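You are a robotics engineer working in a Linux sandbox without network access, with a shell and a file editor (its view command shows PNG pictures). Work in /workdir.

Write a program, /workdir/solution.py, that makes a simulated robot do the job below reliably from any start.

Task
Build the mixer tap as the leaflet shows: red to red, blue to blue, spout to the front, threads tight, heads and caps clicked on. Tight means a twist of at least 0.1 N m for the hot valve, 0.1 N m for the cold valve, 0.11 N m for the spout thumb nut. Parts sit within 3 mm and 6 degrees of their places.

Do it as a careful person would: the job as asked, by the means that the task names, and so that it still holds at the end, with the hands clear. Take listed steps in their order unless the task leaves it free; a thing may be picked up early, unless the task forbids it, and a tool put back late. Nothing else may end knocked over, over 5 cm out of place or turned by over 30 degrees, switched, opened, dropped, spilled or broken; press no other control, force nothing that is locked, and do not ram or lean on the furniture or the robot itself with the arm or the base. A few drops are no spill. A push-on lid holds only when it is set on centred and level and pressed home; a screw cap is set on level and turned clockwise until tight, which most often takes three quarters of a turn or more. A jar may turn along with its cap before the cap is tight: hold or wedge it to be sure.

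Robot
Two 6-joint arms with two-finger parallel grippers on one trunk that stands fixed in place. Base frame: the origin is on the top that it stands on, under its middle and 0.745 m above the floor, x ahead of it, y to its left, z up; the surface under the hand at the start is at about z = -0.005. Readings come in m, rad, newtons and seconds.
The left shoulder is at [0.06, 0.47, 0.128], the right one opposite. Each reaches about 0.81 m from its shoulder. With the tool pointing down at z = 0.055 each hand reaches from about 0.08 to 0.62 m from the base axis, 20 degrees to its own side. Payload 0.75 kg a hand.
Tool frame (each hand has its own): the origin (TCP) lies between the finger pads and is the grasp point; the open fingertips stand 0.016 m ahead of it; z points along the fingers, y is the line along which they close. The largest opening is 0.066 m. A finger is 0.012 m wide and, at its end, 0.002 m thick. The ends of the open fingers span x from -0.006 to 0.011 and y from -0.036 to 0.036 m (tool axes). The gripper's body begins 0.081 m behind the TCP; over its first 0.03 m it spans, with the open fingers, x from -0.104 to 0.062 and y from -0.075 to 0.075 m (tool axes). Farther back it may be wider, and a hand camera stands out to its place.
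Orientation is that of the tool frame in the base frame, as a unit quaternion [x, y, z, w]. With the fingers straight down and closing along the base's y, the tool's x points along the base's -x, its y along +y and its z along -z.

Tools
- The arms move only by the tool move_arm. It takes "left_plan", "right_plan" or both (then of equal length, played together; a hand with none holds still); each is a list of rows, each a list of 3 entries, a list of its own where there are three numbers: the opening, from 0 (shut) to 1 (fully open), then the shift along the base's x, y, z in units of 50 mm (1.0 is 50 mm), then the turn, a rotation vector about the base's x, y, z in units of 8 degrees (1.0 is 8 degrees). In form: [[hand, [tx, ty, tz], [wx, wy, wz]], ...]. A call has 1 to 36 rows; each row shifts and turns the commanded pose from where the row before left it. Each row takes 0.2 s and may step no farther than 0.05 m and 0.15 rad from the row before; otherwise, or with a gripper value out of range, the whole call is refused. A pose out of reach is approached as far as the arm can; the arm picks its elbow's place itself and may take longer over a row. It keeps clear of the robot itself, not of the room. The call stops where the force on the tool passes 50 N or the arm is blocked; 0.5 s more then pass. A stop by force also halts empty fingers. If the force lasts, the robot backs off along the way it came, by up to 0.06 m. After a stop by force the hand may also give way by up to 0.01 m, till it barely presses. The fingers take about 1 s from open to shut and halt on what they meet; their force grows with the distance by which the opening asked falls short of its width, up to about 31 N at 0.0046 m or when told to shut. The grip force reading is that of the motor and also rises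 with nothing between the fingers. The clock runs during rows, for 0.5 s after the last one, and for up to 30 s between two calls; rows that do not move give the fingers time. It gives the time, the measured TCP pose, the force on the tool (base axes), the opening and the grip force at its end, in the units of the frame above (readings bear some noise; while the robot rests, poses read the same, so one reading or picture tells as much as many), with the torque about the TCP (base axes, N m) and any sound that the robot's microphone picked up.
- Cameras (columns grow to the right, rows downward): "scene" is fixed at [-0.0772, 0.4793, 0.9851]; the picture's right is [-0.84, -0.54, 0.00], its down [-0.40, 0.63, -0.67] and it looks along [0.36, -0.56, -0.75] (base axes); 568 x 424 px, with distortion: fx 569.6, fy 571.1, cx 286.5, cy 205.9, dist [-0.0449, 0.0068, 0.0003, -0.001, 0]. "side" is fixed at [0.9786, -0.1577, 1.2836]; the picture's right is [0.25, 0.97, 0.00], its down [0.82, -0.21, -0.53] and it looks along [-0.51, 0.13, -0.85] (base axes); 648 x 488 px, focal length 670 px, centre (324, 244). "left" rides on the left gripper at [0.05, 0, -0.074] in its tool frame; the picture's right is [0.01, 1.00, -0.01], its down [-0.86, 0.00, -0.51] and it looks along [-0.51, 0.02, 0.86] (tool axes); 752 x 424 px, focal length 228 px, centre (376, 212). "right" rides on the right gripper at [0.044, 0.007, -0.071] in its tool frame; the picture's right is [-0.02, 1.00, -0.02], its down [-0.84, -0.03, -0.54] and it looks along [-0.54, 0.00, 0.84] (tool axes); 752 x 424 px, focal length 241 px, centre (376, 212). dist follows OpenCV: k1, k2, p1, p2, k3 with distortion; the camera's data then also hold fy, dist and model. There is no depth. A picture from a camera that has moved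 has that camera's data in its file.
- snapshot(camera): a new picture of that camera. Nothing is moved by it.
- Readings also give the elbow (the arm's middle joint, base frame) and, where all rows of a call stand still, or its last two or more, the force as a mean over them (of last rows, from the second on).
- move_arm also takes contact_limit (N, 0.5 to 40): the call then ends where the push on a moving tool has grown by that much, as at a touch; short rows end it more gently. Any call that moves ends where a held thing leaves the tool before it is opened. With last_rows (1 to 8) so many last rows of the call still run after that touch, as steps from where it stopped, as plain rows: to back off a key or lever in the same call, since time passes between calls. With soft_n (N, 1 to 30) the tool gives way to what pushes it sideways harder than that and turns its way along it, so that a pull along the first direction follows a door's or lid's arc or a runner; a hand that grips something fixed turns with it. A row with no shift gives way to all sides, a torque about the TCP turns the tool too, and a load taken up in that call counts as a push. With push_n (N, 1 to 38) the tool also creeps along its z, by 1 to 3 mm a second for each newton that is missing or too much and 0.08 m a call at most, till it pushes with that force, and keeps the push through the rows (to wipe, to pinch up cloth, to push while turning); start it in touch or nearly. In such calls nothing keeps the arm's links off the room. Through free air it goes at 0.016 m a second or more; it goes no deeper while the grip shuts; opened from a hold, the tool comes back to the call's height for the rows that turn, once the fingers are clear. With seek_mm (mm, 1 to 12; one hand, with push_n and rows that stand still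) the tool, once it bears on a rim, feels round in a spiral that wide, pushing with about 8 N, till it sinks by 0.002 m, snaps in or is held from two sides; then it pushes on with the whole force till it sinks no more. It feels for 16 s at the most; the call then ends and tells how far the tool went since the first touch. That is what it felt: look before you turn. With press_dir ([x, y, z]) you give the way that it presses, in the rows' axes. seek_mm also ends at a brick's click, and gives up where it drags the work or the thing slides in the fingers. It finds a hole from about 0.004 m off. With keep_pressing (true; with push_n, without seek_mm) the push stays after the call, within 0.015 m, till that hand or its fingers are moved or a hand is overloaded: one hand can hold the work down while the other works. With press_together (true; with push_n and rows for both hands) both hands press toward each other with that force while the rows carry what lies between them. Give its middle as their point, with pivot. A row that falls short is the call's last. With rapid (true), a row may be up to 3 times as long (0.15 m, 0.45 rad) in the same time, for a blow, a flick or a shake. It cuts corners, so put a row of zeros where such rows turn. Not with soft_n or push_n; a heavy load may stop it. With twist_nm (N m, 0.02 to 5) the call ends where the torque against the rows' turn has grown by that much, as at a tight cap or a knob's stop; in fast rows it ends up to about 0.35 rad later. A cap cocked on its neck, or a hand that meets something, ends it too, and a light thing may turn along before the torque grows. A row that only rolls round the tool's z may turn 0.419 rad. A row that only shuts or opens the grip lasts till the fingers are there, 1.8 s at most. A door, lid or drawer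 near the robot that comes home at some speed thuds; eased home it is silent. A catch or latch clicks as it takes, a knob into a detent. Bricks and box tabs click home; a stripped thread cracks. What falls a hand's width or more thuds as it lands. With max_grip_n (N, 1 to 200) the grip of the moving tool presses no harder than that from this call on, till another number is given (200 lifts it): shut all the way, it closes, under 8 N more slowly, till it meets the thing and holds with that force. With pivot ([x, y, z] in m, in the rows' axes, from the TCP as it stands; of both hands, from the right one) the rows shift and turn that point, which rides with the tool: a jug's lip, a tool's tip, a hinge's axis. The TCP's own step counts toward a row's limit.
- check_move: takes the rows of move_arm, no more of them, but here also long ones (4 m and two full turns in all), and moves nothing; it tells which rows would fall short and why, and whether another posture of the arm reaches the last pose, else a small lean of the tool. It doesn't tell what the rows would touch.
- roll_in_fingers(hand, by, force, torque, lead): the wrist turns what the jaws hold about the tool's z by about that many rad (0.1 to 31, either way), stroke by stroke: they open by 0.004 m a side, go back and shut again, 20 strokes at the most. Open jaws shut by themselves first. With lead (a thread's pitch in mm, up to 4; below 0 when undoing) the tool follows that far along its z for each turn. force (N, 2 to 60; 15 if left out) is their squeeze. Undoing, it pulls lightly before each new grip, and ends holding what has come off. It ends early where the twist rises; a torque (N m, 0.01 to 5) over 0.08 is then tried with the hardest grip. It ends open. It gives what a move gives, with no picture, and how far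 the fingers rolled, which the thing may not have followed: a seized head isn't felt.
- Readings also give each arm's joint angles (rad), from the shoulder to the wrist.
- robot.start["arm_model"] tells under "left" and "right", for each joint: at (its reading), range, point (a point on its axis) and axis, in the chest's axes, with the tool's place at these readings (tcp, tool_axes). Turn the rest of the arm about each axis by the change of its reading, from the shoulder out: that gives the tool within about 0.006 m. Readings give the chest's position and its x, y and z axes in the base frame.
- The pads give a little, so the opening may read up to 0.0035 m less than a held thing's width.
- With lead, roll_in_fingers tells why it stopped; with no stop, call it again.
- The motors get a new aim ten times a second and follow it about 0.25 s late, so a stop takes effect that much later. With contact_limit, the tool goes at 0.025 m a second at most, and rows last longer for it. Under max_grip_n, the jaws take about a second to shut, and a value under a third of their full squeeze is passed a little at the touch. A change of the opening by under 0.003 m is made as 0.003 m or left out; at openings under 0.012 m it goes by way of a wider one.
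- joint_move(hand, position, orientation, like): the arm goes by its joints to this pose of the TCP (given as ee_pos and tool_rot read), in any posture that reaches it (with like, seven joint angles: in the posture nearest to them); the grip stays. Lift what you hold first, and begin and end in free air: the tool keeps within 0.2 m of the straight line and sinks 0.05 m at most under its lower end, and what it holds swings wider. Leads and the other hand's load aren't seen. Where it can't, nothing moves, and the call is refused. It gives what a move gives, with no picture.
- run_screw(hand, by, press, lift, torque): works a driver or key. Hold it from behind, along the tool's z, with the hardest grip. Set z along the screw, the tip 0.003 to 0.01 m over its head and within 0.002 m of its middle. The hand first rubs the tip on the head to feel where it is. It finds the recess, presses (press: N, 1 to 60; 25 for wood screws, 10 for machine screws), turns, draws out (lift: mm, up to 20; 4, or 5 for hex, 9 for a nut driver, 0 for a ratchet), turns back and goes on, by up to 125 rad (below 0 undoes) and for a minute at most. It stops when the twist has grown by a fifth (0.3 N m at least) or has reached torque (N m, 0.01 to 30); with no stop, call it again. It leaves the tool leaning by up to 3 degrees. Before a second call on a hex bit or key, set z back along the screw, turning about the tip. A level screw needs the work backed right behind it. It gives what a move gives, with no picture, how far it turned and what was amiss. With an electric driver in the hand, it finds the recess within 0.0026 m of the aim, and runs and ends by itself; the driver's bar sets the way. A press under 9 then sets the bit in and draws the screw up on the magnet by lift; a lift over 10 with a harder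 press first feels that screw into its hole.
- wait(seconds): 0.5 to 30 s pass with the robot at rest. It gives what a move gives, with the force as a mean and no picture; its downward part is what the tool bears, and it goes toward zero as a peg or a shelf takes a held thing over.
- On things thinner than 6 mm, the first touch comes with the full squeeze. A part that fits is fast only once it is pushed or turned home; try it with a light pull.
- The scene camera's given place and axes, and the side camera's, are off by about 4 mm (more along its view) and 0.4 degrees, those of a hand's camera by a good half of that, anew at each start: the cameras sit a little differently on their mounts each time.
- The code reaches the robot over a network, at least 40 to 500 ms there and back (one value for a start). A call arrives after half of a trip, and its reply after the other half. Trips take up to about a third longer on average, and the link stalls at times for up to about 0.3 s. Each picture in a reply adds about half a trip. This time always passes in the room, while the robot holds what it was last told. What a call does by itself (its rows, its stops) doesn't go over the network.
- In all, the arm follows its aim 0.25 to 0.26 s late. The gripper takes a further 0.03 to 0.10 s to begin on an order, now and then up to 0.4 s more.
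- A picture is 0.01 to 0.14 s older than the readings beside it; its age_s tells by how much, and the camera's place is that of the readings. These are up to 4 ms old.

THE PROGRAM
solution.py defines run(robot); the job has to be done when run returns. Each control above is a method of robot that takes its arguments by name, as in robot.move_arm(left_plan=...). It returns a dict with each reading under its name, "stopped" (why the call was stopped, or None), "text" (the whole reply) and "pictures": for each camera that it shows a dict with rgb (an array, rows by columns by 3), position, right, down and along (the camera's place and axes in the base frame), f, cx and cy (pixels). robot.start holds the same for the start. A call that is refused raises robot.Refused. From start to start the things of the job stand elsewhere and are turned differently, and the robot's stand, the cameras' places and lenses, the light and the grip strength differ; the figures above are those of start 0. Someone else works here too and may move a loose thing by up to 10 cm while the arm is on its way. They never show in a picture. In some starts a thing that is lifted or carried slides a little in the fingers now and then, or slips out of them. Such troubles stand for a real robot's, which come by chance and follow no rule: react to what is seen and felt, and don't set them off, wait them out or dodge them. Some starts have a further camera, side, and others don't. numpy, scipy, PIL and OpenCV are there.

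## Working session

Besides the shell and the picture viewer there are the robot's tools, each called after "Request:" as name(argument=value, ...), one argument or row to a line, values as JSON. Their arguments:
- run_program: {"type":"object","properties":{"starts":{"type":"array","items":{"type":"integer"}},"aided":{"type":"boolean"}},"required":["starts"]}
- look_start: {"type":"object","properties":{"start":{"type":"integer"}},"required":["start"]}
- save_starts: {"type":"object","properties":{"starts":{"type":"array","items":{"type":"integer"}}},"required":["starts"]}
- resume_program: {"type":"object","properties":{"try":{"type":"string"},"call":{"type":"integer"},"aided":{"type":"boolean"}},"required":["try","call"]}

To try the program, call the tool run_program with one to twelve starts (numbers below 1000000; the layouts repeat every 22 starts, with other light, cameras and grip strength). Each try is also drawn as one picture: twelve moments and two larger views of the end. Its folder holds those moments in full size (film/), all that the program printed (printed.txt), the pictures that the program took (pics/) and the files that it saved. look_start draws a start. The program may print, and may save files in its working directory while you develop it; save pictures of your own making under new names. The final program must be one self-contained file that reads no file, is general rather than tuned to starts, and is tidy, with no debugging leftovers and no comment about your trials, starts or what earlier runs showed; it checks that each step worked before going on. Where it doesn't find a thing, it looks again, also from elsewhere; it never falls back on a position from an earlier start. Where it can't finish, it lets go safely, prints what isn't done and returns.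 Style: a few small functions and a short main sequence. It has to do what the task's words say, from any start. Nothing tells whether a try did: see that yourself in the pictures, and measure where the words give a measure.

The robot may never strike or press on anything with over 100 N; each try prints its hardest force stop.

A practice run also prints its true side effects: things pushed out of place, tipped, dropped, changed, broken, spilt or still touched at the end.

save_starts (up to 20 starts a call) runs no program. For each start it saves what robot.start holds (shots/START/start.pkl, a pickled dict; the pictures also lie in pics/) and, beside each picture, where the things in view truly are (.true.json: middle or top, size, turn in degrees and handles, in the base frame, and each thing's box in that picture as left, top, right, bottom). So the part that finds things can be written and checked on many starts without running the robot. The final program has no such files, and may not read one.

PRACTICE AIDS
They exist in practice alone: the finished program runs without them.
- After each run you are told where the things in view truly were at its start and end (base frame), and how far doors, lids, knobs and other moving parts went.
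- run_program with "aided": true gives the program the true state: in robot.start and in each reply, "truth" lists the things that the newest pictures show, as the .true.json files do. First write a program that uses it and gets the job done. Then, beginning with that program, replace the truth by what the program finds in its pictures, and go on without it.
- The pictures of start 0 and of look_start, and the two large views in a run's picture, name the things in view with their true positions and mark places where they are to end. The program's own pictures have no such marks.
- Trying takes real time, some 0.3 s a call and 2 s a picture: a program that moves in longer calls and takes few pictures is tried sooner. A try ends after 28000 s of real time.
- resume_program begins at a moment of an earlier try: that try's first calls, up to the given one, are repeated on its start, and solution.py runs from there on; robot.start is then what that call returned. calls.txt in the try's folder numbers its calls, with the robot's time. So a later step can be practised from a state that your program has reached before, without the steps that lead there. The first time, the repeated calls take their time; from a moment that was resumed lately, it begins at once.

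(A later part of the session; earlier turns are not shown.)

```bash
cd /workdir && cat src/40_arm.py src/50_bench.py
```

```text
# ---------------------------------------------------------------- arms

TIPS = 16.4                 # the tool's frame here lies at the fingertips, this far ahead of the TCP
UPPER, CRANK, FORE, HAND = np.hypot(60, 300), np.arctan2(60, 300), 300, 200 + TIPS
LOWEST = np.array([-3.0, -1.75, 0.42, -2.9, -1.75, -2.85])
HIGHEST = np.array([3.0, 1.17, 3.0, 2.9, 2.12, 2.85])
PARKED = np.array([0, -0.33, 1.6, 0, 1.87, 0])
DOWN = spin(Y, np.pi)
WIDE = 66
BLADE = np.array([(-3.3, -0.8, 1), (8.7, -0.8, 1), (8.7, 3, 1), (-23, 4.5, -55), (20, 4.5, -55), (20, 27, -55)])
KNUCKLE = np.array([(23, 8, -55), (23, 70, -52), (-25, 5, -70), (19, 70, -76), (-25, 70, -76)])
BODY = np.array([*product(range(-45, 41, 17), (-75, -60, -45, 45, 60, 75), (-97, -115, -135)),
                 *product(np.linspace(-104, 62, 11), range(-30, 31, 15), (-97, -135)),
                 *product((40, 62), (-20, 0, 20), (-85,)), *product((-25, 25), (-25, 25), range(-160, -260, -25))])


def forearm(side, q):
    return pose((60, 470 * side, 128), Z * q[0]) @ spin(Y, q[1]) @ pose((60, 0, 300), Y * q[2]) @ pose(Z * FORE)


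def fingertips(side, q):
    return forearm(side, q) @ spin(Z, q[3]) @ spin(Y, q[4]) @ pose(Z * HAND, Z * q[5])


def joints(side, T, like):
    """The joint angles for the fingertips' pose T in the base frame, with the wrist's posture nearest to `like`."""
    x, y, z = apply(T, -Z * HAND) - (60, 470 * side, 128)
    bend = np.arccos(np.clip((x * x + y * y + z * z - UPPER ** 2 - FORE ** 2) / (2 * UPPER * FORE), -1, 1))
    shoulder = np.arctan2(np.hypot(x, y), z) - np.arctan2(FORE * np.sin(bend), UPPER + FORE * np.cos(bend))
    q = [np.arctan2(y, x), shoulder - CRANK, bend + CRANK]
    R = inv(forearm(side, q)) @ T
    roll = like[3] + wrap(np.arctan2(R[1, 2], R[0, 2]) - like[3], np.pi)
    R = spin(Z, -roll) @ R
    return np.array([*q, roll, np.arctan2(R[0, 2], R[2, 2]), like[5] + wrap(np.arctan2(R[1, 0], R[1, 1]) - like[5])])


def gripper(opening):
    """Points on the outside of the fingers and the gripper's body."""
    finger = np.array([(x, opening / 2 + y, -z) for z in (0, 6, 13, 22, 33, 45, 58, 72)
                       for x in np.linspace(-2.3 - 0.3 * z, 7.7 + 0.2 * z, 3) for y in (1 + 0.2 * z, 2.4 + 0.45 * z)])
    return np.vstack([finger, finger * (1, -1, 1), BODY])


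def on_board(state, T):
    """A pose in the base frame, given in the board's; the state begins with the board's place, heading and size."""
    T = inv(pose(state[:3], Z * state[3])) @ T
    T[:3, 3] /= state[4]
    return T


class Arm:
    """One arm. Its joints read off by errors that the bench learns, and trail their aim by sag and friction."""
    OFFSET = np.array([0.02, 0.012, 0.015, 0.04, 0.04, 0.05])
    DRIFT = np.array([0.0015, 0.003, 0.004, 0.003, 0.003, 0.003])
    MOUNT = np.array([1.5, 1.5, 3, 0.004, 0.004, 0.004])
    SAG = np.array([0, 0.017, 0.008, 0, 0.001, 0])
    FRICTION = np.array([0.0045, 0.009, 0.007, 0.0025, 0.0025, 0.005])

    def __init__(self, bench, name, side):
        self.bench, self.name, self.side = bench, name, side
        self.offset, self.drift, self.shift = np.arange(18).reshape(3, 6) + (5 if side > 0 else 23)
        self.signs = np.array([-side, 1, 1, -side, 1, -side])
        self.sag, self.failures = self.SAG, []
        self.read(bench.robot.start)
        self.aim, self.seen, self.jaws, self.load, self.mount = self.q, self.q, WIDE, None, None

    def read(self, reply):
        """Takes the joints from a reply; the TCP's place is read more finely than they are."""
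        q = np.delete(reply[self.name + "_joint angles"], 2) * self.signs
        miss = apply(inv(fingertips(self.side, q)), np.array(reply[self.name + "_ee_pos"]) * 1000) + Z * TIPS
        self.q = q + np.linalg.pinv(slopes(lambda v: fingertips(self.side, v) @ pose(-Z * TIPS), q)[:3]) @ miss
        self.opening, self.reply = reply[self.name + "_opening"] * 1000, reply
        self.force, self.torque = np.array(reply[self.name + "_wrist_force"]), np.array(reply[self.name + "_ft_torque"])

    def call(self, control, **arguments):
        self.read(self.bench.call(control, **arguments))

    def frame(self, state, q):
        return fingertips(self.side, q + state[self.offset] + state[self.drift])

    def tool(self, q=None):
        return on_board(self.bench.state, self.frame(self.bench.state, self.q if q is None else q))

    def lens(self, state):
        return self.mount @ pose(*state[self.shift].reshape(2, 3))

    def solve(self, T, like=np.zeros(6)):
        state = self.bench.state
        T = pose(state[:3], Z * state[3]) @ pose(T[:3, 3] * (state[4] - 1)) @ T
        return joints(self.side, T, like) - state[self.offset] - state[self.drift]

    def reach(self, T, like):
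        """Like `solve`, but the tool leans outward where the arm is too short for it."""
        q = self.solve(T, like)
        for angle in np.arange(1, 60) * DEG:
            if q[2] > LOWEST[2]:
                break
            across = spin(Z, q[0] - self.bench.state[3])[:3, 1]
            q = self.solve(pose(T[:3, 3], -across * angle) @ pose(-T[:3, 3]) @ T, like)
        return np.clip(q, LOWEST - 0.1, HIGHEST + 0.05)

    def play(self, aims, **options):
        rows, last = [], fingertips(self.side, self.aim) @ pose(-Z * TIPS)
        for aim in aims:
            T = fingertips(self.side, aim) @ pose(-Z * TIPS)
            shift, turn = (T - last)[:3, 3] / 50, twist(T @ inv(last))[3:] / (8 * DEG)
            count = int(max(norm(shift), norm(turn))) + 1
            rows += [[float(self.jaws / WIDE), *np.round([shift / count, turn / count], 6).tolist()]] * count
            last = T
        for first in range(0, len(rows), 36):
            self.call("move_arm", **{self.name + "_plan": rows[first:first + 36]}, **options)
            if self.reply["stopped"]:
                self.aim = self.q - self.sag
                if "left the tool" not in self.reply["stopped"]:
                    raise Trouble(self.reply["stopped"])
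                return self.jump(aims[-1])  # soft parts cause this stop too
            if "out of reach" in self.reply["text"]:
                aims = [self.q - self.sag]
                break
        self.aim = aims[-1]

    def jump(self, aim):
        """Goes to an aim by the joints, which also makes it known again after a stop."""
        T = fingertips(self.side, aim) @ pose(-Z * TIPS)
        try:
            self.call("joint_move", hand=self.name, position=(T[:3, 3] / 1000).tolist(),
                      orientation=Rotation.from_matrix(T[:3, :3]).as_quat().tolist(),
                      like=np.insert(aim * self.signs, 2, 0).tolist())
        except self.bench.robot.Refused:
            self.play(np.linspace(self.aim, aim, 16))
        self.aim = aim

    def relax(self):
        """Takes the present place as the aim, wherever the robot's own aim has got to."""
        self.note_sag(0, 0.006)
        self.aim = self.q - self.sag
        self.jump(self.aim)

    def note_sag(self, change, limit=0.018):
        self.sag = self.SAG + (self.sag + change - self.SAG).clip(-limit, limit)

    def follow(self, path, free=True):
        """Leads the joints along a path, making up for their sag and friction."""
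        aims, way = [], np.zeros(6)
        for last, q in zip([self.q, *path], path):
            way = (way + (q - last) / 0.002).clip(-1, 1)
            aims.append(q - self.sag + way * self.FRICTION)
        self.play([*aims, aims[-1]])
        if free and np.abs(self.q - path[-1]).max() < 0.04:
            self.note_sag(0.6 * (self.q - path[-1]))

    def glide(self, T, step=20, free=True):
        """Moves the tool straight to T and slows down at the end."""
        start, path = self.tool(), [self.q]
        change = twist(inv(start) @ T)
        count = int(max(norm(change[:3]) / step, norm(change[3:]) / 0.1)) + 1
        for share in (*np.arange(1, count) / count, 1 - 0.3 / count, 1):
            path.append(self.reach(start @ pose(*change.reshape(2, 3) * share), path[-1]))
        self.follow(path[1:], free)

    def nudge(self, shift, **options):
        """Shifts the aim without turning it, which the joints follow most smoothly."""
        shift, T = apply(spin(Z, self.bench.state[3]), shift), fingertips(self.side, self.aim)
        self.play([joints(self.side, pose(shift * share) @ T, self.aim) for share in (0.55, 0.85, 1)], **options)

    def inch(self, shift, free=True):
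        """Moves the tool by a small shift; the aim goes farther, to take up the slack of friction."""
        J, before, order = np.kron(np.eye(2), self.tool()[:3, :3]) @ slopes(self.tool, self.q), self.q, shift
        slack = 0.75 * self.FRICTION
        for _ in range(12):
            strain = (self.aim + self.sag - self.q).clip(-slack, slack) + np.linalg.pinv(J)[:, :3] @ order
            order = order + 0.6 * (shift - J[:3] @ (strain - strain.clip(-slack, slack)))
        self.nudge(order)
        strain = self.aim + self.sag - self.q
        moved = self.q - before - (self.q - before).clip(-0.001, 0.001)
        self.note_sag(free * ((strain + 3 * moved).clip(-self.FRICTION, self.FRICTION) - strain))

    def creep(self, goal, within, up=Z):
        """Goes down to a point in short steps and corrects sideways as it goes."""
        held_up = 0
        for _ in range(16):
            height = (self.tool()[:3, 3] - goal) @ up
            miss = goal + up * height - self.tool()[:3, 3]
            if -1.8 < height < 0.5 and norm(miss) < within:
                return
            drop = np.clip(height - 2 * max(norm(miss) - within, 0), min(height + 1, 0), 3)
            self.inch((0.65 * miss).clip(-2.5, 2.5) - up * drop)
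            held_up = max(0, held_up + drop - 1.5 * abs((self.tool()[:3, 3] - goal) @ up - height))
            within += 0.03
            if held_up > 7:
                break
        self.relax()

    def sink(self, goal):
        """Goes down to a point, or until something holds the tool up; it yields sideways."""
        held_up = 0
        while held_up < 7 and self.tool()[2, 3] > goal[2] + 0.8:
            miss = goal - self.tool()[:3, 3]
            self.inch(np.r_[0.5 * (miss - miss.clip(-0.7, 0.7))[:2], max(miss[2], -4)], free=False)
            held_up = max(0, held_up + self.tool()[2, 3] - goal[2] - max(0, -miss[2] - 4))

    def feel_round(self, goal, steps):
        """Circles ever wider over a point with a light push down, till the tool drops into a hole."""
        T = self.tool()
        T[:2, 3] = goal[:2]
        for step in range(steps):
            angles = (step + np.array([1, 2, 3]) / 3) * np.pi / 4
            self.follow([self.reach(pose(spin(Z, a)[:3, 0] * a / 5 - Z * 4.5) @ T, self.q) for a in angles], free=False)
            if self.tool()[2, 3] < T[2, 3] - 2:
                return True
        return False

    def insert(self, goal, enough):
        """Works the tool down to a point by feel, and tells whether it got near enough."""
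        self.sink(goal)
        for steps in (40, 8):
            if self.tool()[2, 3] < goal[2] + enough or not self.feel_round(goal, steps):
                break
            goal = np.r_[self.tool()[:2, 3], goal[2]]
            self.sink(goal)
        return self.tool()[2, 3] < goal[2] + enough

    def clearance(self, tools, bodies):
        points = gripper(self.opening) / self.bench.state[4]
        for swing in np.linspace(-1.6, 1.6, 7) if self.load else ():  # a load may swing between the fingers
            points = np.vstack([points, apply(spin(Y, swing) @ self.load.in_hand, skin(self.load.shape))])
        return distance(apply(np.array(tools), points), bodies).min()

    def rise(self, T):
        """Glides up to T. The robot holds a hand back near its mast, so it is then led farther out."""
        away = (T - on_board(self.bench.state, pose()))[:3, 3] * (1, 1, 0)
        self.glide(T)
        for out in (20, 40, 60):
            if self.tool()[2, 3] > T[2, 3] - 20:
                return
            self.jump(self.reach(pose(away * out / norm(away)) @ T, self.q) - self.SAG)
        raise Trouble("the hand does not rise")

    def travel(self, q):
        """Goes to these joint angles over whatever stands in the way, and no higher than it must."""
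        ends, bodies, ways = [(self.tool(), self.q), (self.tool(q), q)], self.bench.obstacles(self.load), []
        for height in range(int(min(260, *(T[2, 3] for T, _ in ends))), 360 if self.load else 280, 20):
            up, over = (self.reach(pose(Z * max(height - T[2, 3], 0)) @ T, like) for T, like in ends)
            tools = [self.tool(v) for v in np.linspace(up, over, int(np.abs(over - up).max() / 0.04) + 2)]
            ways.append((min(self.clearance(tools, bodies), 20) - 0.01 * height, up, over))
        _, up, over = max(ways, key=by_score)
        if self.tool(up)[2, 3] > self.tool()[2, 3] + 1:
            self.rise(self.tool(up))
        self.note_sag(0, 0.006)
        for between in np.linspace(self.q, over, int(np.abs(over - self.q).max() / 1.3) + 2)[1:]:
            self.jump(between - self.sag)
        self.glide(ends[1][0])

    def grip(self, opening, **options):
        """Moves the fingers, after taking the strain out of the joints."""
        self.play([self.q - self.sag])
        self.jaws = opening
        self.play([self.aim] * 2, **options)

    def holds(self, part):
        return abs(self.opening / self.bench.state[4] - part.width) < 1.4 + 0.12 * part.width

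    def look(self):
        """Takes a picture with the hand's camera and learns from it where the hand truly is."""
        picture = self.bench.call("snapshot", camera=self.name)["pictures"][self.name]
        view = View(picture, None)
        if self.mount is None:
            self.mount = inv(fingertips(self.side, self.q)) @ camera_pose(picture)
            self.bench.learn(View(picture, None), self.lens, [(finger_shape(WIDE + 0.2), pose())], [])
        miss = twist(inv(fingertips(self.side, self.q) @ self.mount) @ camera_pose(picture)) * (1, 1, 1, 500, 500, 500)
        J = slopes(lambda q: fingertips(self.side, q) @ self.mount, self.q).T * (1, 1, 1, 500, 500, 500)
        self.q = self.q + np.linalg.solve(J @ J.T + 2500 * np.eye(6), J @ miss)
        for hull, side in product((BLADE, KNUCKLE), (1, -1)):
            view.cover(apply(inv(self.lens(self.bench.state)), (hull + Y * self.opening / 2) * (1, side, 1)))
        self.bench.fade(self.drift, self.DRIFT, 0.95 * np.exp(-norm(self.q - self.seen)))
        self.seen = self.q
        held = [(self.load.shape, self.tool() @ self.load.in_hand)] if self.load else []
        view.located = self.bench.learn(view, lambda state: on_board(state, self.frame(state, self.q) @ self.lens(state)),
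                                        FIXED, self.bench.loose() + held)
        return view


# ---------------------------------------------------------------- the bench

LOOKOUTS = [(-20, 120, -75), (-130, 200, -10), (-80, 300, -55), (60, 300, -120), (120, 200, -165)]  # x, y, degrees


def find_board(picture):
    """The board's place, heading and size, from the wood's colour in a fixed camera's picture; and how well it fits."""
    view = View(picture, camera_pose(picture))
    ground = np.moveaxis(np.mgrid[-100:720:4, -600:600:4, 7:8], 0, -1)[:, :, 0]
    warmth = view.sample(view.log @ WARM, ground)
    warmth = (warmth - np.median(warmth)).clip(0, 0.4).astype(np.float32) * view.sample(view.clear, ground)
    patch = np.moveaxis(np.mgrid[-220:221:4, -360:361:4, :1], 0, -1)[:, :, 0]
    found = []
    for turn, size in product(np.arange(-20, 21) * DEG, np.arange(0.9, 1.11, 0.02)):
        outline = floor(apply(spin(Z, -turn), patch) / (size + 0.005)).astype(np.float32)
        _, score, _, (column, row) = cv2.minMaxLoc(cv2.matchTemplate(warmth, outline, cv2.TM_CCOEFF_NORMED))
        found.append((score, [*ground[row, column] - patch[0, 0], turn, size]))
    return max(found)


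class Bench:
    """What is known of the board's pose, the arms' errors and the parts."""

    def __init__(self, robot, parts):
        self.robot, self.parts, self.sounds = robot, parts, ""
        self.arms = [Arm(self, "left", 1), Arm(self, "right", -1)]
        self.leaflet = pose((170, 0, -12), -Y * 55 * DEG)
        self.state = np.r_[0, 0, 0, 0, 1, np.zeros(36)]
        self.spread = np.diag(np.r_[10, 12, 5, DEG, 0.015, np.tile(np.r_[Arm.OFFSET, Arm.DRIFT, Arm.MOUNT], 2)] ** 2)

    def call(self, control, **arguments):
        reply = getattr(self.robot, control)(**arguments)
        self.sounds += reply["text"].partition("heard:")[2].partition("\n")[0]
        return reply

    def loose(self, but=None):
        return [(part.shape, part.pose) for part in self.parts if part.pose is not None and part is not but]

    def obstacles(self, but=None):
        robot = [(MAST, pose()), (PEDESTAL, pose((60, 470, 0))), (PEDESTAL, pose((60, -470, 0)))]
        pegs = [(PIN if part.shape.tubes else PEG, pose(part.peg[:3, 3] * (1, 1, 0))) for part in self.parts if part.peg is not None]
        room = [(TABLE, pose()), (leaflet_shape(self.state[4]), self.leaflet)]
        return [*FIXED, *room, *pegs, *[(shape, on_board(self.state, T)) for shape, T in robot], *self.loose(but)]

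    def arms_out(self):
        return [arm for arm in self.arms if np.abs(arm.q - PARKED).max() > 0.15]

    def make_way(self, but=None):
        for arm in self.arms_out():
            if arm is not but:
                arm.travel(PARKED)

    def survey(self, lookouts):
        """Pictures of the whole bench, from both hands."""
        views = []
        for arm in self.arms:
            self.make_way(arm)
            arm.jaws = WIDE
            for x, y, turn in lookouts:
                arm.travel(arm.reach(pose((x, y * arm.side, 200), Z * turn * DEG * arm.side) @ DOWN, PARKED))
                views.append(arm.look())
        views = [view for view in views if view.located]
        self.find_leaflet(views)
        return views

    def find_leaflet(self, views):
        best = self.leaflet[None]
        for share in (1, 0.5, 0.2, 0.08):
            steps = poses_of(RANDOM.normal(0, (20, 50, 0, 0, 0, 0.1), (3000, 6)) * share)
            poses = np.insert(steps @ best[RANDOM.integers(len(best), size=3000)], 1500, best[0], 0)
            edges = [view.edges([(leaflet_shape(self.state[4]), best[0])], FIXED, best[0], 12) for view in views]
            scores = sum(view.scores(some, poses, 2) * len(some) for view, some in zip(views, edges) if len(some))
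            best = poses[np.argsort(-scores)[:20]]
        self.leaflet = best[0]

    def fade(self, entries, size, kept):
        """Lets some entries of the state wander, as they do with an arm's posture."""
        self.state[entries] *= kept
        self.spread[entries] *= kept
        self.spread[:, entries] *= kept
        self.spread[entries, entries] += (1 - kept ** 2) * size ** 2

    def learn(self, view, camera, bodies, others):
        """Corrects the state so that the bodies, seen from camera(state), lie where the view shows them."""
        def trial(shove):
            P = self.spread + np.diag(np.r_[shove, shove, 0, shove / 300, np.zeros(37)] ** 2)
            found, information, quality = view.track(bodies, others, view.T, H @ P @ H.T)
            return quality - 0.027 * shove ** 0.5, found, information, P

        view.T, H, expected = camera(self.state), -slopes(camera, self.state), self.state
        trials = [trial(0.1), trial(5)]  # the board can slide
        if max(trials, key=by_score)[0] < 0.55:
            trials += [trial(12), trial(25)]
        quality, found, information, P = max(trials, key=by_score)
        if quality > 0.37:
            for _ in range(2):
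                surprise = twist(inv(view.T) @ found @ inv(view.T) @ camera(self.state)) + H @ (self.state - expected)
                self.state = expected + P @ H.T @ np.linalg.solve(H @ P @ H.T, surprise)
            self.spread = kalman(self.state, P, H, surprise, information)[1]
            view.T = camera(self.state)
        return quality > 0.37
```

```bash
cd /workdir && cat src/60_parts.py src/70_work.py
```

```text
# ---------------------------------------------------------------- finding the parts

def all_ways(count, *turns):
    return tuple(spin(Z, 2 * np.pi * way / count) @ turn for way in range(count) for turn in turns)


UPRIGHT = (pose(),)
LEANING = all_ways(18, pose((-7.5, 0, 2), -Y * 33 * DEG))
ASKEW = all_ways(8, pose((-5, 0, -3), -Y * 13 * DEG))
COCKED = all_ways(12, pose((-7, 0, 5), Y * 30 * DEG), pose((-8, 0, 10), Y * 47 * DEG))
LYING = all_ways(24, *(spin(Y, tilt * DEG) for tilt in (62, 88, 103)))
SPRAWLED = all_ways(48, *(spin(Y, dip * DEG) @ spin(X, roll * DEG) for dip, roll in ((-5, 90), (-13, 0), (-5, -90))))
TILTED = LEANING[::2] + LYING[::6] + LYING[1:36:3]
TIPPED = all_ways(4, *(spin(Y, tilt * DEG) for tilt in (20, 32, 44))) + LYING + (DOWN,)  # first: off the board's edge


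@dataclass(eq=False)
class Part:
    name: str
    shape: Shape
    seat: np.ndarray            # its pose in the finished tap
    proud: float                # how far above that it is let go
    rise: float                 # how far above that it meets what guides it
    hold: float                 # the height on its axis at which it is gripped
    depth: float                # how far the fingertips reach beyond that
    width: float
    fasten: callable = None
    colour: tuple = None
    aside: float = 0            # how far off its axis it is gripped
    peg: np.ndarray = None      # its pose on the board's peg for it
    rests: tuple = UPRIGHT      # how it mostly lies
    falls: tuple = TIPPED       # how else it may
    stops: tuple = UPRIGHT + LYING[1::9]  # how it can be put down
    pose: np.ndarray = None
    in_hand: np.ndarray = None
    wobble: float = 0           # by how many degrees in_hand may be off
    searches: int = 0
    misses: list = field(default_factory=list)  # where it was looked for in vain

    def __post_init__(self):
        self.handle = np.array([self.aside, 0, self.hold])
        self.stands = self.rests is UPRIGHT and not self.aside

    @property
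    def gape(self):
        return self.width + (9 if self.aside else 12)

    @property
    def toppled(self):
        """Whether it is best stood up before it goes to its seat."""
        return lean(self.pose) > 45 * DEG if self.shape.tubes or self.aside else self.stands and lean(self.pose) > 10 * DEG

    def lose(self, why):
        self.pose, self.misses = None, [*self.misses, apply(self.pose, skin(self.shape).mean(0))]
        raise Trouble(why)

    def lies_at(self, T, height):
        """Whether it lies on the axis of the pose T, within that height of it."""
        if self.pose is None or T is None:
            return False
        miss, play = inv(T) @ self.pose, 9 if self.aside else 5
        return bool(norm(miss[:2, 3]) < play and abs(miss[2, 3]) < height and lean(miss) < 2.4 * play * DEG)


def kit():
    """The parts in the leaflet's order."""
    def stack(name, colour, y):
        return [Part(name + " seal", SEAL, pose((0, y, 94.3)), 4.5, 0, 2, 4.5, 4.7, centre, aside=16.6,
                     peg=pose((-100, y / 0.9, 8)), falls=TILTED),
                Part(name + " valve", valve_shape(colour), pose((0, y, 83.4)), 5, 9, 25.5, 6, 28.5, tighten, colour,
                     rests=LYING, falls=UPRIGHT, stops=LYING[1::9]),
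                Part(name + " shroud", SHROUD, pose((0, y, 99.4)), 0, 26, 12, 7, 42),
                Part(name + " head", head_shape(colour), pose((0, y, 121.7)), 5.3, 17, 15, 8, 46, press, colour),
                Part(name + " cap", cap_shape(colour), pose((0, y, 148.7)), 1.3, 4, 11, 4, 20.5, press, colour)]

    return [*(part for pair in zip(stack("hot", RED, 90), stack("cold", BLUE, -90)) for part in pair),
            Part("bearing", BEARING, pose(Z * 89.6), 3, 42, 2.5, 4, 38, peg=pose((-50, -262, 8)), falls=TILTED),
            Part("spout", SPOUT, pose(Z * 94.6), 0, 40, 26, 9, 36, swivel,
                 peg=pose((100, 64, 0.6), Z * 90 * DEG) @ spin(Y, -2 * DEG), rests=SPRAWLED, falls=(), stops=SPRAWLED[1::12]),
            Part("thumb nut", NUT, pose(Z * 134.6), 7.5, 5, 8.5, 5.5, 32.5, tighten)]


def spots(bench, views, colour):
    """Places with that colour, or with edges all ways round, that no known thing accounts for; the clearest first."""
    ground = np.moveaxis(np.mgrid[-390.0:330:3, -660:660:3, :1], 0, -1).reshape(-1, 3)
    ground[:, 2] = floor(ground) + 12
    known, tensor, weights = bench.obstacles(), 0, 1e-6
    for view in views:
        shown = view.sample(cv2.erode(view.clear, np.ones((5, 5))), ground) > 0
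        shown[shown] = ~hidden(ground[shown], view.T[:3, 3], known)
        weight = (shown * (200 / norm(ground - view.T[:3, 3], axis=1)) ** 4).reshape(240, -1)
        top = view.sample(cv2.GaussianBlur(view.log, (0, 0), 1), ground).reshape(240, -1, 3)
        dx, dy = np.gradient(top, axis=(0, 1))
        products = np.dstack([(a * b).sum(2) for a, b in ((dx, dx), (dx, dy), (dy, dy))])
        tensor += products / (products[..., ::2].sum(2, keepdims=True) + 0.015) * weight[..., None]
        tensor += (tinted(top, colour or ANY) * weight)[..., None] * (2, 0, 2)
        weights += weight
    xx, xy, yy = cv2.split(cv2.GaussianBlur(tensor / (weights + 0.03)[..., None], (0, 0), 5))
    roundness = (xx + yy - np.hypot(xx - yy, 2 * xy)) / 2
    peaks = (roundness == cv2.dilate(roundness, np.ones((9, 9)))) & (roundness > 0.04)
    peaks = np.flatnonzero(peaks.ravel() & (distance(ground, known) > 1))
    return ground[peaks[np.argsort(-roundness.flat[peaks])[:16]]]


def nearest_views(views, place, known):
    """The views that show the ground round this place, the best first."""
    def worth(view):
        points = place + RING[::6] * 18
        shown = view.sample(view.clear, points) & ~hidden(points, view.T[:3, 3], known)
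        return (shown.mean() - 0.5) / norm(view.T[:3, 3] - place) ** 2

    return sorted((view for view in views if worth(view) > 0), key=worth, reverse=True)


def refine(shape, T, spread, views, known):
    """The pose near T that fits all the views."""
    for view in views[::-1]:
        found, information, quality = view.track([(shape, T)], known, T, spread)
        if quality > 0.3:
            T, spread = found, inv(inv(spread) + information) + doubt(T, (0.5, 0.5, 0.5), [wobble(T) / 2] * 3)
    return T


def plausibility(part, T, view, known):
    """A part shows no colour but its own, mostly stays upright, and is tilted only where it is borne on both sides."""
    points = apply(T, skin(part.shape))
    stain = max(tinted(view.sample(view.log, points), colour).mean() for colour in {RED, BLUE} - {part.colour})
    if part.shape.tubes or not replace(part, pose=T).toppled:
        return 1 - 0.6 * stain
    gaps = distance(points, known)
    sides = (points[gaps < max(gaps.min(), 0) + 2] - points.mean(0))[:, :2] @ T[:2, 2]
    return (1 - 0.6 * stain) * (0.9 if sides.min() < 0 < sides.max() and part.falls is TIPPED else 0.75)


def recognise(part, place, families, views, known):
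    """The best fit from each family of like poses round a place: how well the views bear it out, and the pose."""
    def likeness(poses, blur, others):
        T = poses[len(poses) // 2]
        scores = [view.scores(view.edges([(shape, T)], others, T), poses, blur) for view in views[:2] for shape in pieces]
        scores += [view.overlaps(part.shape, part.colour, mask, poses) for view, mask in zip(views, masks)]
        return np.mean(scores, 0) * plausibility(part, T, views[0], known)

    def underside(view, T):
        marks = view.edges([(Shape(rims=part.shape.marks), T)], [(part.shape, T), *known], T, 1) if part.shape.marks else []
        return 0.55 * (view.scores(marks, T[None], 1)[0] - 0.25) if len(marks) > 12 and lean(T) > 60 * DEG else 0

    views = nearest_views(views, place, known)[:3]
    pieces = [part.shape, replace(part.shape, tubes=[])] if part.shape.tubes else [part.shape]
    masks = [view.paint(part.colour, place, known) for view in views[:2] if part.colour]
    if not views or masks and np.sum(masks) < 20:
        return []
    guesses = [max(zip(likeness(poses, 2, []), poses), key=by_score) for poses in families]
    guesses.sort(key=lambda guess: guess[0] + (abs(guess[1][2, 2]) > 0.999))  # upright and upside down are always tried
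    play = np.full(3, 1 if part.stands else 4)
    found = [refine(part.shape, T, doubt(T, (2, 2, 2), play * wobble(T)), views, known) for _, T in guesses[-8:]]
    trust = 0.75 ** sum(norm((miss - place)[:2]) < 25 for miss in part.misses)
    return [(trust * (likeness(T[None], 1, known)[0] + np.mean([underside(view, T) for view in views])), T) for T in found]


def on_its_foot(T):
    return lean(T) < 8 * DEG and abs(T[2, 3] - floor(T[:3, 3])) < 3.5


def has_room(shape, T, known):
    points = apply(T, skin(shape))
    if lean(T) < 8 * DEG and not on_its_foot(T):
        return False
    return distance(points, known).min() > -4 and (shape is SEAL or distance((points + points.mean(0)) / 2, known).min() > 0)


def identify(bench, part, places, views, turns):
    """How well the part fits at best, resting at any of the places with any of the turns; and that pose."""
    known, fits = bench.obstacles(), [(0, None)]
    grid = poses_of(np.mgrid[-24:25:2.5, -24:25:2.5, :1, :1, :1, :1].reshape(6, -1).T)
    centred = pose(-Z * skin(part.shape).mean(0))
    for place in places[distance(places, known) > 1]:
        families = (resting(part.shape, grid @ pose(place) @ turn @ centred) for turn in turns)
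        fits += [fit for fit in recognise(part, place, families, views, known) if has_room(part.shape, fit[1], known)]
    return max(fits, key=by_score)


def sort_out(bench, views):
    """Finds the parts that lie about. The plainest come first, so that they no longer mislead."""
    loose = [part for part in bench.parts if part.peg is None and part.pose is not part.seat]
    for part in loose:
        part.pose = None
    for enough, part in product((0.42, 0.33), sorted(loose, key=lambda part: (not part.colour, len(part.rests), -part.width))):
        if part.pose is None:
            score, T = identify(bench, part, spots(bench, views, part.colour), views, part.rests)
            part.pose = T if score > enough else None
    shrouds = [part for part in loose if part.shape is SHROUD and part.pose is not None]
    for part, T in zip(shrouds, sorted((part.pose for part in shrouds), key=lambda T: -T[1, 3])):
        part.pose = T


def take_stock(bench):
    pictures = bench.robot.start["pictures"]
    bench.state[:5] = max(find_board(pictures[name]) for name in ("scene", "side") if name in pictures)[1]
    for part in bench.parts:
        part.pose = part.peg
    sort_out(bench, bench.survey(LOOKOUTS))


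def likeliest(bench, part, places, views):
    """The pose that fits best: on the part's peg, on its seat, or at one of the places, of which the first count most."""
    fits, grid = [(0.15, None)], poses_of(np.mgrid[-4:5:2, -4:5:2, -2:3:2, :1, :1, :1].reshape(6, -1).T)
    for T, turns in ((part.peg, UPRIGHT + LEANING * bool(part.aside)),
                     (pose(Z * part.proud) @ part.seat, UPRIGHT + ASKEW + COCKED * bool(part.colour))):
        if T is not None:
            fits += recognise(part, apply(T, Z * (part.hold + 9)), [grid @ T @ turn for turn in turns], views, bench.obstacles())
    for place, trust in zip(places, 0.95 ** np.arange(len(places))):
        if max(fits, key=by_score)[0] < 0.75 * trust ** 2:
            score, T = identify(bench, part, place[None], views, part.rests + part.falls)
            fits.append((trust * score, T))
    _, T = max(fits, key=by_score)
    if T is None:
        raise Trouble("it is nowhere to be seen")
    return T


def look_closer(bench, place):
    """Pictures of a place from three sides, each from as near as a hand gets with ease."""
    def option(arm, height, turn):
        cost, q = awkwardness(arm, pose(place + Z * height, Z * turn * DEG) @ DOWN, 0, WIDE, bench.obstacles())
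        return cost + 0.02 * height - (arm in bench.arms_out()), arm, q

    views = []
    for turns in np.arange(0, 360, 40).reshape(3, 3):
        cost, arm, q = min((option(*way) for way in product(bench.arms, (80, 140, 200), turns)), key=by_score)
        if cost < 15:
            bench.make_way(arm)
            arm.travel(q)
            views.append(arm.look())
    return [view for view in views if view.located]


def search(bench, part):
    """Looks all over the bench for a part that is not where it was thought to be; every third time, farther out."""
    part.searches += 1
    views = bench.survey(RANDOM.normal(LOOKOUTS, 12) * (1, 1 if part.searches % 3 else 1.6, 1))
    if len(part.misses) > 1:
        sort_out(bench, views)
    part.pose = None
    place = apply(likeliest(bench, part, spots(bench, views, part.colour), views), Z * skin(part.shape).mean(0))
    place[2] = max(place[2], floor(place) + 12)
    part.pose = likeliest(bench, part, [place], views + look_closer(bench, place))
# ---------------------------------------------------------------- choosing arm and grasp

def awkwardness(arm, T, rise, opening, bodies):
    """How badly the tool's pose T suits the arm, which comes down to it by `rise`; and the joint angles for it."""
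    if T[2, 2] > 0.25:
        return np.inf, PARKED
    costs = []
    for roll in (-1.5, 1.5):
        q = arm.solve(T, PARKED + np.eye(6)[3] * roll)
        both = np.array([q, arm.solve(pose(Z * rise) @ T, q)])
        beyond = np.maximum(LOWEST + (0, 0, 0.1, 0, 0, 0) - both, both - HIGHEST).clip(0).sum()
        bend = np.abs(both[:, 4]).min()
        straight = 30 * max(0.5 - bend, 0) + 10 * max(0.9 - bend, 0) ** 2 + 10 * max(1 - q[2], 0) ** 2
        costs.append((150 * beyond + straight + 0.15 * (q[3] ** 2 + q[5] ** 2), q))
    cost, q = min(costs, key=by_score)
    if cost > 60:
        return 10 * cost, q
    points = gripper(opening) / arm.bench.state[4]
    gaps, back = distance(apply(T, points) + np.outer((0, 19, 38), Z)[:, None], bodies).min(0), -points[:, 2]
    cost += sum(4 * np.exp(-(norm(q - failure) / 0.5) ** 2) for failure in arm.failures)
    cost += 0.3 * np.exp(-gaps / (1.5 + 0.03 * back)).clip(0, 100).sum() + (0.06 * back - gaps).clip(0).max()
    return cost + (lean(T @ arm.mount @ DOWN) / (55 * DEG)) ** 2, q


def stance(arm, part, T, in_hand, rise):
    """The best of the tool's poses round the axis of the part at T: its cost and joint angles."""
    bodies, options = arm.bench.obstacles(part), []
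    for turn in [0] if part.shape.tubes or part.aside and lean(T) > 10 * DEG else range(0, 360, 15):
        tool = T @ spin(Z, turn * DEG) @ inv(in_hand)
        if part.aside or abs(tool[2, 1]) < 0.75:
            cost, q = awkwardness(arm, tool, rise, part.gape, bodies)
            options.append((cost + 30 * tool[2, 1] ** 2 * (not part.aside), q))
    return min(options, key=by_score, default=(np.inf, PARKED))


def grasps(part):
    """Poses of the part in the fingers that are worth trying."""
    if part.aside:
        upright = spin(Y, -0.65 * min(lean(part.pose), 33 * DEG))  # so that the inner finger clears the peg
< truncated lines 286-310 >
...n which to put a part down on clear ground: between the arms, and to either side."""
    ground, known = np.mgrid[-330.0:130:10, -400:401:10, :1].reshape(3, -1).T, bench.obstacles(part)
    ground[:, 2] = floor(ground)
    level = np.ptp(floor(ground[:, None] + RING[::9] * 35), axis=1) == 0
    ground = ground[level & (distance(ground[:, None] + RING[::9] * 30 + Z * 30, known).min(1) > 29)]
    places = [ground[norm(ground - on_board(bench.state, pose(wish))[:3, 3], axis=1).argmin()]
              for wish in ((130, 0, 0), (350, 250, 0), (350, -250, 0))]
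    poses = [resting(part.shape, pose(place) @ turn @ pose(-Z * part.hold)) for place, turn in product(places, part.stops)]
    return [T for T in poses if has_room(part.shape, T, known)]


def route(bench, part):
    """Where to take a part next: to its seat or, if no one grasp serves for that, to a place to grip it anew."""
    seat = pose(Z * part.proud) @ part.seat
    if part.shape.tubes:  # on its side, a spout can only be gripped by its tube
        part.handle, part.width = ((0.8, 0.2) @ BEND[1:3], 17.4) if part.toppled else (Z * part.hold, 36)
    cost, *how = plan(bench, part, seat, part.rise)
    options = [(cost + 15 * part.toppled, *how, seat, part.rise)]
    for stop in stops(bench, part):
        there = replace(part, pose=stop)
        toll, best = 3 + 4 * lean(stop) + 15 * there.toppled, min(options, key=by_score)[0]
        cost, *how = plan(bench, part, stop, 0) if toll + 2 < best else [best]
        if toll + cost < best:
            options.append((toll + cost + plan(bench, there, seat, part.rise)[0], *how, stop, 0))
    cost, *how = min(options, key=by_score)
    if cost > 150:
        part.pose = None
        raise Trouble("no hand can get at it")
    return how


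# ---------------------------------------------------------------- handling the parts

def facing(T, like):
    """The pose T of a round part, spun about its axis to be most like another."""
    return T @ spin(Z, heading(inv(T) @ like))


def wobble(T):
    """By how many degrees a part's pose may be off: one that stands upright is surely level."""
    return 0.3 if lean(T) < 6 * DEG else 2.5


def sight(arm, part, shifts, turn):
    """Looks at a part that the hand does not hold, and corrects its pose."""
    def trial(wider):
        found, _, quality = view.track([(part.shape, T)], others, T, spread * wider ** 2)
        strayed = twist(inv(T) @ found)
        return quality - 0.03 * (strayed @ inv(spread) @ strayed) ** 0.5, found

    view, T, others, spread = arm.look(), part.pose, arm.bench.obstacles(part), doubt(part.pose, shifts, [turn] * 3)
    quality, found = max(map(trial, [0.4, 1, 2] * (2 + int(turn))), key=by_score)
    if quality < max(0.4 - 0.07 * len(part.misses), 0.25):
        part.lose("it is not where it should be")
    part.pose = pose(found[:3, 3]) if part.stands and on_its_foot(found) else found


def approach(arm, part, in_hand, q, opening):
    """Brings the open fingers round a part."""
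    def grasp():
        return (part.pose if part.shape.tubes else facing(part.pose, planned @ in_hand)) @ inv(in_hand)

    planned, turn = arm.tool(q), wobble(part.pose)
    up = (Z - planned[:3, 1] * planned[2, 1]) / norm(planned[:2, 1])
    arm.bench.make_way(arm)
    arm.jaws = WIDE
    arm.travel(arm.reach(pose(Z * 20) @ planned @ pose(-Z * 35), q))
    sight(arm, part, (4, 4, 1), turn)
    arm.jaws = opening
    arm.glide(pose(up * 22) @ grasp())
    sight(arm, part, (1.5, 1.5, 0.7), turn / 2)
    arm.glide(pose(up * 8) @ grasp())
    if norm((arm.tool() - grasp())[:3, 3]) > 17:
        raise Trouble("something is in the hand's way")
    arm.creep(grasp()[:3, 3], 1, up)


def tip_up(bench, part):
    """Tips a seal up till it leans on its peg, which frees its wall; gripped across, it would squash once off the peg."""
    def option(arm, T):
        (before, q), (after, _) = (awkwardness(arm, T @ step @ inv(across), 30, 52, bodies) for step in (pose(), way[-1]))
        return before + after + min(stance(arm, part, T @ way[-1], wall, 30)[0] for wall in grasps(part)), arm, q

    across, bodies = pose((2.5, 0, -3)) @ DOWN, bench.obstacles(part)
    way = [pose((-slide, 0, lift), -Y * angle * DEG) for angle, slide, lift in
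           ((8, -0.3, 2.5), (16, 0.5, 5), (22, 2.3, 6), (25, 6.2, 5.5), (32, 8.5, 2.8), (32, 4.5, 1.8))]
    _, arm, q = min((option(arm, part.peg @ spin(Z, turn * DEG)) for arm in bench.arms for turn in range(0, 360, 15)), key=by_score)
    approach(arm, part, across, q, 52)
    arm.grip(0, max_grip_n=200)
    tool, start = arm.tool(), facing(part.peg, arm.tool() @ across)
    for step in way:
        arm.glide(start @ step @ inv(start) @ tool, free=False)
    part.pose = arm.tool() @ inv(tool) @ start
    withdraw(arm)
    sight(arm, part, (3, 3, 1.5), 7)


def tip_over(bench, part):
    """Strokes a ring that stands on its edge over, toward the side with more room."""
    def option(arm, turn):
        T = pose(middle + Z * 8, Z * (np.arctan2(axis[1], axis[0]) + turn * DEG)) @ DOWN
        return *awkwardness(arm, T, 40, 30, bodies), arm, T

    middle, axis, bodies = part.pose[:3, 3], part.pose[:3, 2] * (1, 1, 0), bench.obstacles(part)
    _, q, arm, T = min((option(arm, turn) for arm in bench.arms for turn in (-90, 90)), key=by_score)
    bench.make_way(arm)
    arm.jaws = 30
    arm.travel(arm.reach(pose(Z * 40) @ T, q))
    descend(arm, T)
    arm.glide(pose(45 * max(axis, -axis, key=lambda way: distance(middle + way * 30, bodies))) @ T, 6, free=False)
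    part.pose = None
    withdraw(arm)


def pick(arm, part, in_hand):
    arm.grip(0, max_grip_n=200)
    if not arm.holds(part):
        raise Trouble("the fingers missed it")
    start = arm.tool()
    part.in_hand = inv(start) @ (part.pose if part.shape.tubes else facing(part.pose, start @ in_hand))
    part.in_hand[1, 3] += apply(in_hand - part.in_hand, part.handle)[1]
    if apply(part.in_hand, part.handle)[2] > -0.2 * part.depth:
        raise Trouble("the fingers do not reach round it")
    on_peg, part.wobble = part.lies_at(part.peg, 4), wobble(part.pose)
    arm.load, arm.bench.sounds, part.pose, part.misses = part, "", None, []
    for _ in range(4 * on_peg):
        arm.inch(np.r_[0.6 * (start - arm.tool())[:2, 3], 3])
    arm.glide(pose(Z * 45) @ start, 6)


def inspect(arm, part, shift=1, slides=(0, 3)):
    """Looks how the part sits in the fingers, where it may have slid; tells whether that could be made out."""
    def trial(slide):
        turns = part.wobble * shift + (part.wobble + 1) * slide * np.array([bool(part.aside), 1, 0])
        spread = doubt(part.in_hand, (shift + slide, 0.4, shift + slide), turns)
        found, _, quality = view.track([(part.shape, T)], [], T @ pose(part.handle), spread)
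        return quality - 0.02 * slide - 0.012 * norm(found[:3, 3] - apply(T, part.handle)), inv(arm.tool()) @ found @ pose(-part.handle)

    if not arm.holds(part):
        raise Trouble("it left the fingers")
    view = arm.look()
    T = arm.tool() @ part.in_hand
    quality, part.in_hand = max((0.3, part.in_hand), *map(trial, slides), key=by_score)
    return quality > 0.3


def place(arm, part, goal, rise):
    """Carries the held part to the goal, the last `rise` of the way down by feel."""
    def over(height):
        return pose(Z * height) @ (goal if part.shape.tubes else facing(goal, planned @ part.in_hand)) @ inv(part.in_hand)

    def down_to(height):
        return goal[:3, 3] + Z * height - arm.tool()[:3, :3] @ part.in_hand[:3, 3]

    def check():
        if not inspect(arm, part) and rise:
            raise Trouble("it has turned in the fingers")

    check()
    q = stance(arm, part, goal, part.in_hand, rise + 10)[1]
    planned = arm.tool(q)
    ahead = pose((-100, 0, 130), Y * 0.7 * (not rise)) if part.shape.tubes else pose()  # a sunken tube hangs free there
    arm.travel(arm.reach(goal @ ahead @ inv(goal) @ over(rise + 35), q))
    if part.shape.tubes:
        check()
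        arm.glide(over(rise + 35))
    for enough in np.add(np.clip(rise - 5, 2.5, 10.5) if rise else 9, (0, 0.7, 1.4)):
        check()
        arm.glide(over(rise + 14))
        arm.creep(down_to(rise + 6), 1.5)
        inspect(arm, part, 0.5, [0])
        arm.creep(down_to(rise + 1), 0.5)
        if arm.insert(down_to(0), enough):
            return let_go(arm, part)
        arm.glide(over(rise + 20), free=False)
    raise Trouble("it does not go in")


def let_go(arm, part):
    part.pose, arm.load = arm.tool() @ part.in_hand, None
    height = part.pose[2, 3]
    withdraw(arm)
    sight(arm, part, (2, 2, 3), 3)
    part.pose[2, 3] = min(part.pose[2, 3], height)


def withdraw(arm):
    arm.grip(min(WIDE, arm.opening + 16))
    arm.glide(pose(Z * 20) @ arm.tool() @ pose(-Z * 20), free=False)


def move(bench, part):
    """Brings a part one step nearer to its seat."""
    if part.pose is None:
        search(bench, part)
    elif part.aside and part.lies_at(part.peg, 4):
        tip_up(bench, part)
    elif part.falls is TILTED and lean(part.pose) > 50 * DEG:
        tip_over(bench, part)
    else:
        arm, in_hand, q, goal, rise = route(bench, part)
        approach(arm, part, in_hand, q, part.gape)
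        pick(arm, part, in_hand)
        place(arm, part, goal, rise)


# ---------------------------------------------------------------- fastening

def hover(bench, part, height, roll, opening):
    """Brings the fingertips of the nearer arm down to a height on the axis of a part's seat."""
    T = pose(part.seat[:3, 3] + Z * height) @ DOWN
    arm = max(bench.arms, key=lambda arm: arm.solve(T, PARKED)[2])
    T = T @ spin(Z, roll - arm.solve(T, PARKED)[5])
    bench.make_way(arm)
    arm.jaws = opening
    arm.travel(arm.reach(pose(Z * (part.proud + 25)) @ T, PARKED))
    arm.look()
    descend(arm, T)
    return arm, T


def descend(arm, T):
    arm.glide(pose(Z * 7) @ T)
    if not arm.look().located:
        raise Trouble("the tap is not where it was")
    arm.creep(T[:3, 3], 1)


def bear_on(bench, part, opening, force):
    """Presses on a part till it snaps or the force is reached, and feels whether it is down on its seat."""
    top = skin(part.shape)[:, 2].max()
    arm, T = hover(bench, part, top + part.proud + 2, 0, opening)
    heard = bench.sounds.count("snap")
    for _ in range(30):
        arm.nudge(-Z * 3)
        if bench.sounds.count("snap") > heard or arm.force[2] > force or norm(arm.force) > 45:
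            break
    height = arm.tool()[2, 3] - top - part.seat[2, 3]
    arm.glide(pose(Z * 25) @ T, free=False)
    return height


def press(bench, part):
    """Presses a part till it clicks; if it stays high, it is set on anew for the next try."""
    for _ in range(2):
        height = bear_on(bench, part, max(part.width - 24, 6), 44)
        if height < -4:
            part.lose("it is not on its seat")
        if "snap" in bench.sounds.rpartition("pop")[2] and height < 3:
            return
    if height > 3:
        move(bench, part)
    raise Trouble("it did not click home")


def centre(bench, part):
    """Brings a seal over its collar by closing the fingers on the equally wide port below it, and presses it down."""
    gleam = []
    for roll in (-0.8, 0.8):
        arm, _ = hover(bench, part, -2.5, roll, 58)
        arm.grip(33 * bench.state[4], max_grip_n=8)
        if arm.opening > 39.8 * bench.state[4]:
            arm.inch(Z * 5, free=False)
            raise Trouble("it hung over the port's edge and was drawn up")
        withdraw(arm)
        gleam.append(arm.look().gleam(apply(part.seat, RING * part.aside + Z * 3)))
    height = bear_on(bench, part, 30.5 * bench.state[4], 22)
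    if np.mean(gleam) - 0.15 * height > 0.72:  # a bare port is brighter than the seal, and lower
        part.lose("the bare port shows")
    if height > 2.5:
        raise Trouble("it is not down on the port")


def tighten(bench, part):
    """Screws a part in stroke by stroke, till two strokes running end well above the twist that counts as tight."""
    def turn(angle):
        arm.play([arm.aim + np.eye(6)[5] * angle * share / 3 for share in (1, 2, 3)])
        torques.append(arm.torque[2])
        return arm.torque[2] - np.median(torques)

    arm, T = hover(bench, part, part.hold + 6, -2.5, part.width + 18)
    torques, tight = [], 0
    for _ in range(6):
        turn(0.06)  # with open fingers, this reads the wrist's own friction
    for stroke in range(18):
        descend(arm, T @ pose(Z * min(5 + stroke / 2, 8.5), Z * 0.36))
        start = arm.q
        arm.grip(0, max_grip_n=200)
        if not arm.holds(part):
            raise Trouble("it is not on its thread")
        tight = tight + 1 if any(turn(0.08 if tight else 0.28) > 0.18 for _ in range(15)) else 0
        arm.grip(part.width + 18)
        arm.follow(np.linspace(arm.q, arm.reach(pose(Z * 9) @ arm.tool(start), start), 17)[1:])
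        if tight == 2:
            withdraw(arm)
            if bear_on(bench, part, 0, 18) > 3.5:
                raise Trouble("it jams above its seat")
            return
    raise Trouble("it does not get tight")


def bearing_of(arm, part):
    """Looks which way the seated spout points."""
    def likeness(angle):
        T = part.seat @ spin(Z, angle)
        edges = view.edges([(Shape(tubes=part.shape.tubes), T)], others, T)
        return view.scores(edges, T[None], 1)[0] * len(edges) ** 0.5

    view, others = arm.look(), arm.bench.obstacles(part)
    angle = max(np.arange(-72, 72, 0.5) * DEG, key=likeness)
    if likeness(angle) < 4.8:
        raise Trouble("its tube is not to be seen")
    return angle


def swivel(bench, part):
    """Leads the spout to the front by its tube."""
    def option(arm, T, angle):
        (before, q), (after, _) = (awkwardness(arm, spin(Z, way) @ T, 40, 34, bench.obstacles(part)) for way in (angle, 0))
        return before + after, arm, q, T

    def over_tube(shares, angle):
        forks = [part.seat @ pose(BEND[1] + share * (BEND[2] - BEND[1]) - Z * 7, Z * turn) @ DOWN
                 for share in shares for turn in (0, np.pi)]
        _, arm, q, T = min((option(arm, T, angle) for arm in bench.arms for T in forks), key=by_score)
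        bench.make_way(arm)
        arm.jaws = WIDE
        arm.travel(arm.reach(pose(Z * 45, Z * angle) @ T, q))
        return arm, T

    for _ in range(4):
        angle = bearing_of(over_tube([0.2], 0)[0], part)
        if abs(angle) < 2.7 * DEG:
            return
        part.pose = part.seat @ spin(Z, angle)
        arm, T = over_tube([0.2, 0.55, 0.9], angle)
        arm.jaws = 34
        descend(arm, spin(Z, angle) @ T)
        arm.grip(20)
        for way in np.linspace(angle, 0, int(abs(angle) / 0.15) + 3)[1:]:
            arm.glide(spin(Z, way) @ T, free=False)
        arm.creep(T[:3, 3] + Y * np.sign(angle), 0.7)
        part.pose = part.seat
        withdraw(arm)
    raise Trouble("it does not point to the front")
```

```bash
cd /workdir && cat src/80_main.py; cat dev/sum.sh; cat dev/r.sh; cat dev/g.sh
```

```text
# ---------------------------------------------------------------- the job

def works(name, step, *arguments, tries=1):
    """Runs a step and tells whether it worked."""
    for _ in range(tries):
        try:
            step(*arguments)
            return True
        except Trouble as trouble:
            print(f"{name}: {trouble}")
    return False


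def mount(bench, part):
    """Brings a part to its seat from wherever it is, and fastens it."""
    for _ in range(5):
        if part.lies_at(pose(Z * part.proud) @ part.seat, np.clip(part.rise - 4, 6, 12.5)):
            if part.fasten:
                part.fasten(bench, part)
            part.pose = part.seat
            return
        move(bench, part)
    raise Trouble("it does not stay on its seat")


def recover(bench, part):
    """Frees the hands after a failed step, and looks what has become of the part; if still held, it is put down."""
    for arm in bench.arms_out():
        arm.failures.append(arm.q)
        arm.relax()
        if arm.load and arm.holds(part):
            place(arm, part, min(stops(bench, part), key=lambda T: stance(arm, part, T, part.in_hand, 10)[0] + 10 * lean(T)), 0)
        else:
            arm.load = None
            withdraw(arm)
            if part.pose is not None:
                arm.grip(WIDE)
                sight(arm, part, (3, 3, 3), 5)


def install(bench, part):
    for arm in bench.arms:
        arm.failures = []
    for attempt in range(9):
        if works(part.name, mount, bench, part):
            return True
        if not works(part.name, recover, bench, part, tries=4):
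            break
        if attempt % 3 == 2:
            part.pose = None
    return False


def run(robot):
    bench = Bench(robot, kit())
    left = [*bench.parts, bench.parts[-2]]  # the nut may drag the spout along
    if works("first look", take_stock, bench, tries=3):
        while left and install(bench, left[0]):
            left.pop(0)
    works("clearing the hands", bench.make_way, tries=3)
    print("Not done: " + ", ".join(part.name for part in bench.parts if part in left) if left else "The tap is built.")
#!/bin/bash
cd /workdir/runs; for r in $1*; do echo "== $r $(grep END $r/log.txt | cut -c12-) refused $(grep -c REFUSED $r/log.txt)"; grep -E "PRESS" $r/log.txt | awk '{printf "%s %s(%s) ", substr($5,1,3),$6,$8}'; echo; grep -E "FEEL|SAY|   ! |FOUND|CRASH" $r/log.txt | grep -vE "heard: snap'\]|tap is built" | cut -c1-150 | head -${2:-14}; grep ROLL $r/log.txt | awk '$NF>24{printf "%d:%s ", NF-3, $NF}'; grep PLAN $r/log.txt | sed -E 's/.*PLAN (hot |cold |thumb )?([a-z]{2}).*cost ([0-9.]+) .*/\2 \3/' | tr '\n' ' '; echo; done
#!/bin/bash
# r.sh RUN FROM TO [pattern] [width]
awk -v a=$2 -v b=$3 '$1>=a && $1<=b' /workdir/runs/$1/log.txt | grep -E "${4:-.}" | sed -E 's/^ *([0-9]+) +[0-9]+s/\1/; s/  */ /g; s/\{\}//; s/(look [0-9]+ [a-z]+ q [0-9.]+) \[[^]]*\]/\1/' | cut -c1-${5:-260}
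#!/bin/bash
# g.sh RUNPREFIX PATTERN [width]
for R in /workdir/runs/$1*; do echo "== $(basename $R)"; grep -E "$2|CRASH|Error" $R/log.txt | sed -E 's/^ *([0-9]+) +[0-9]+s/\1/; s/  */ /g; s/\{\}//' | cut -c1-${3:-170}; done
```

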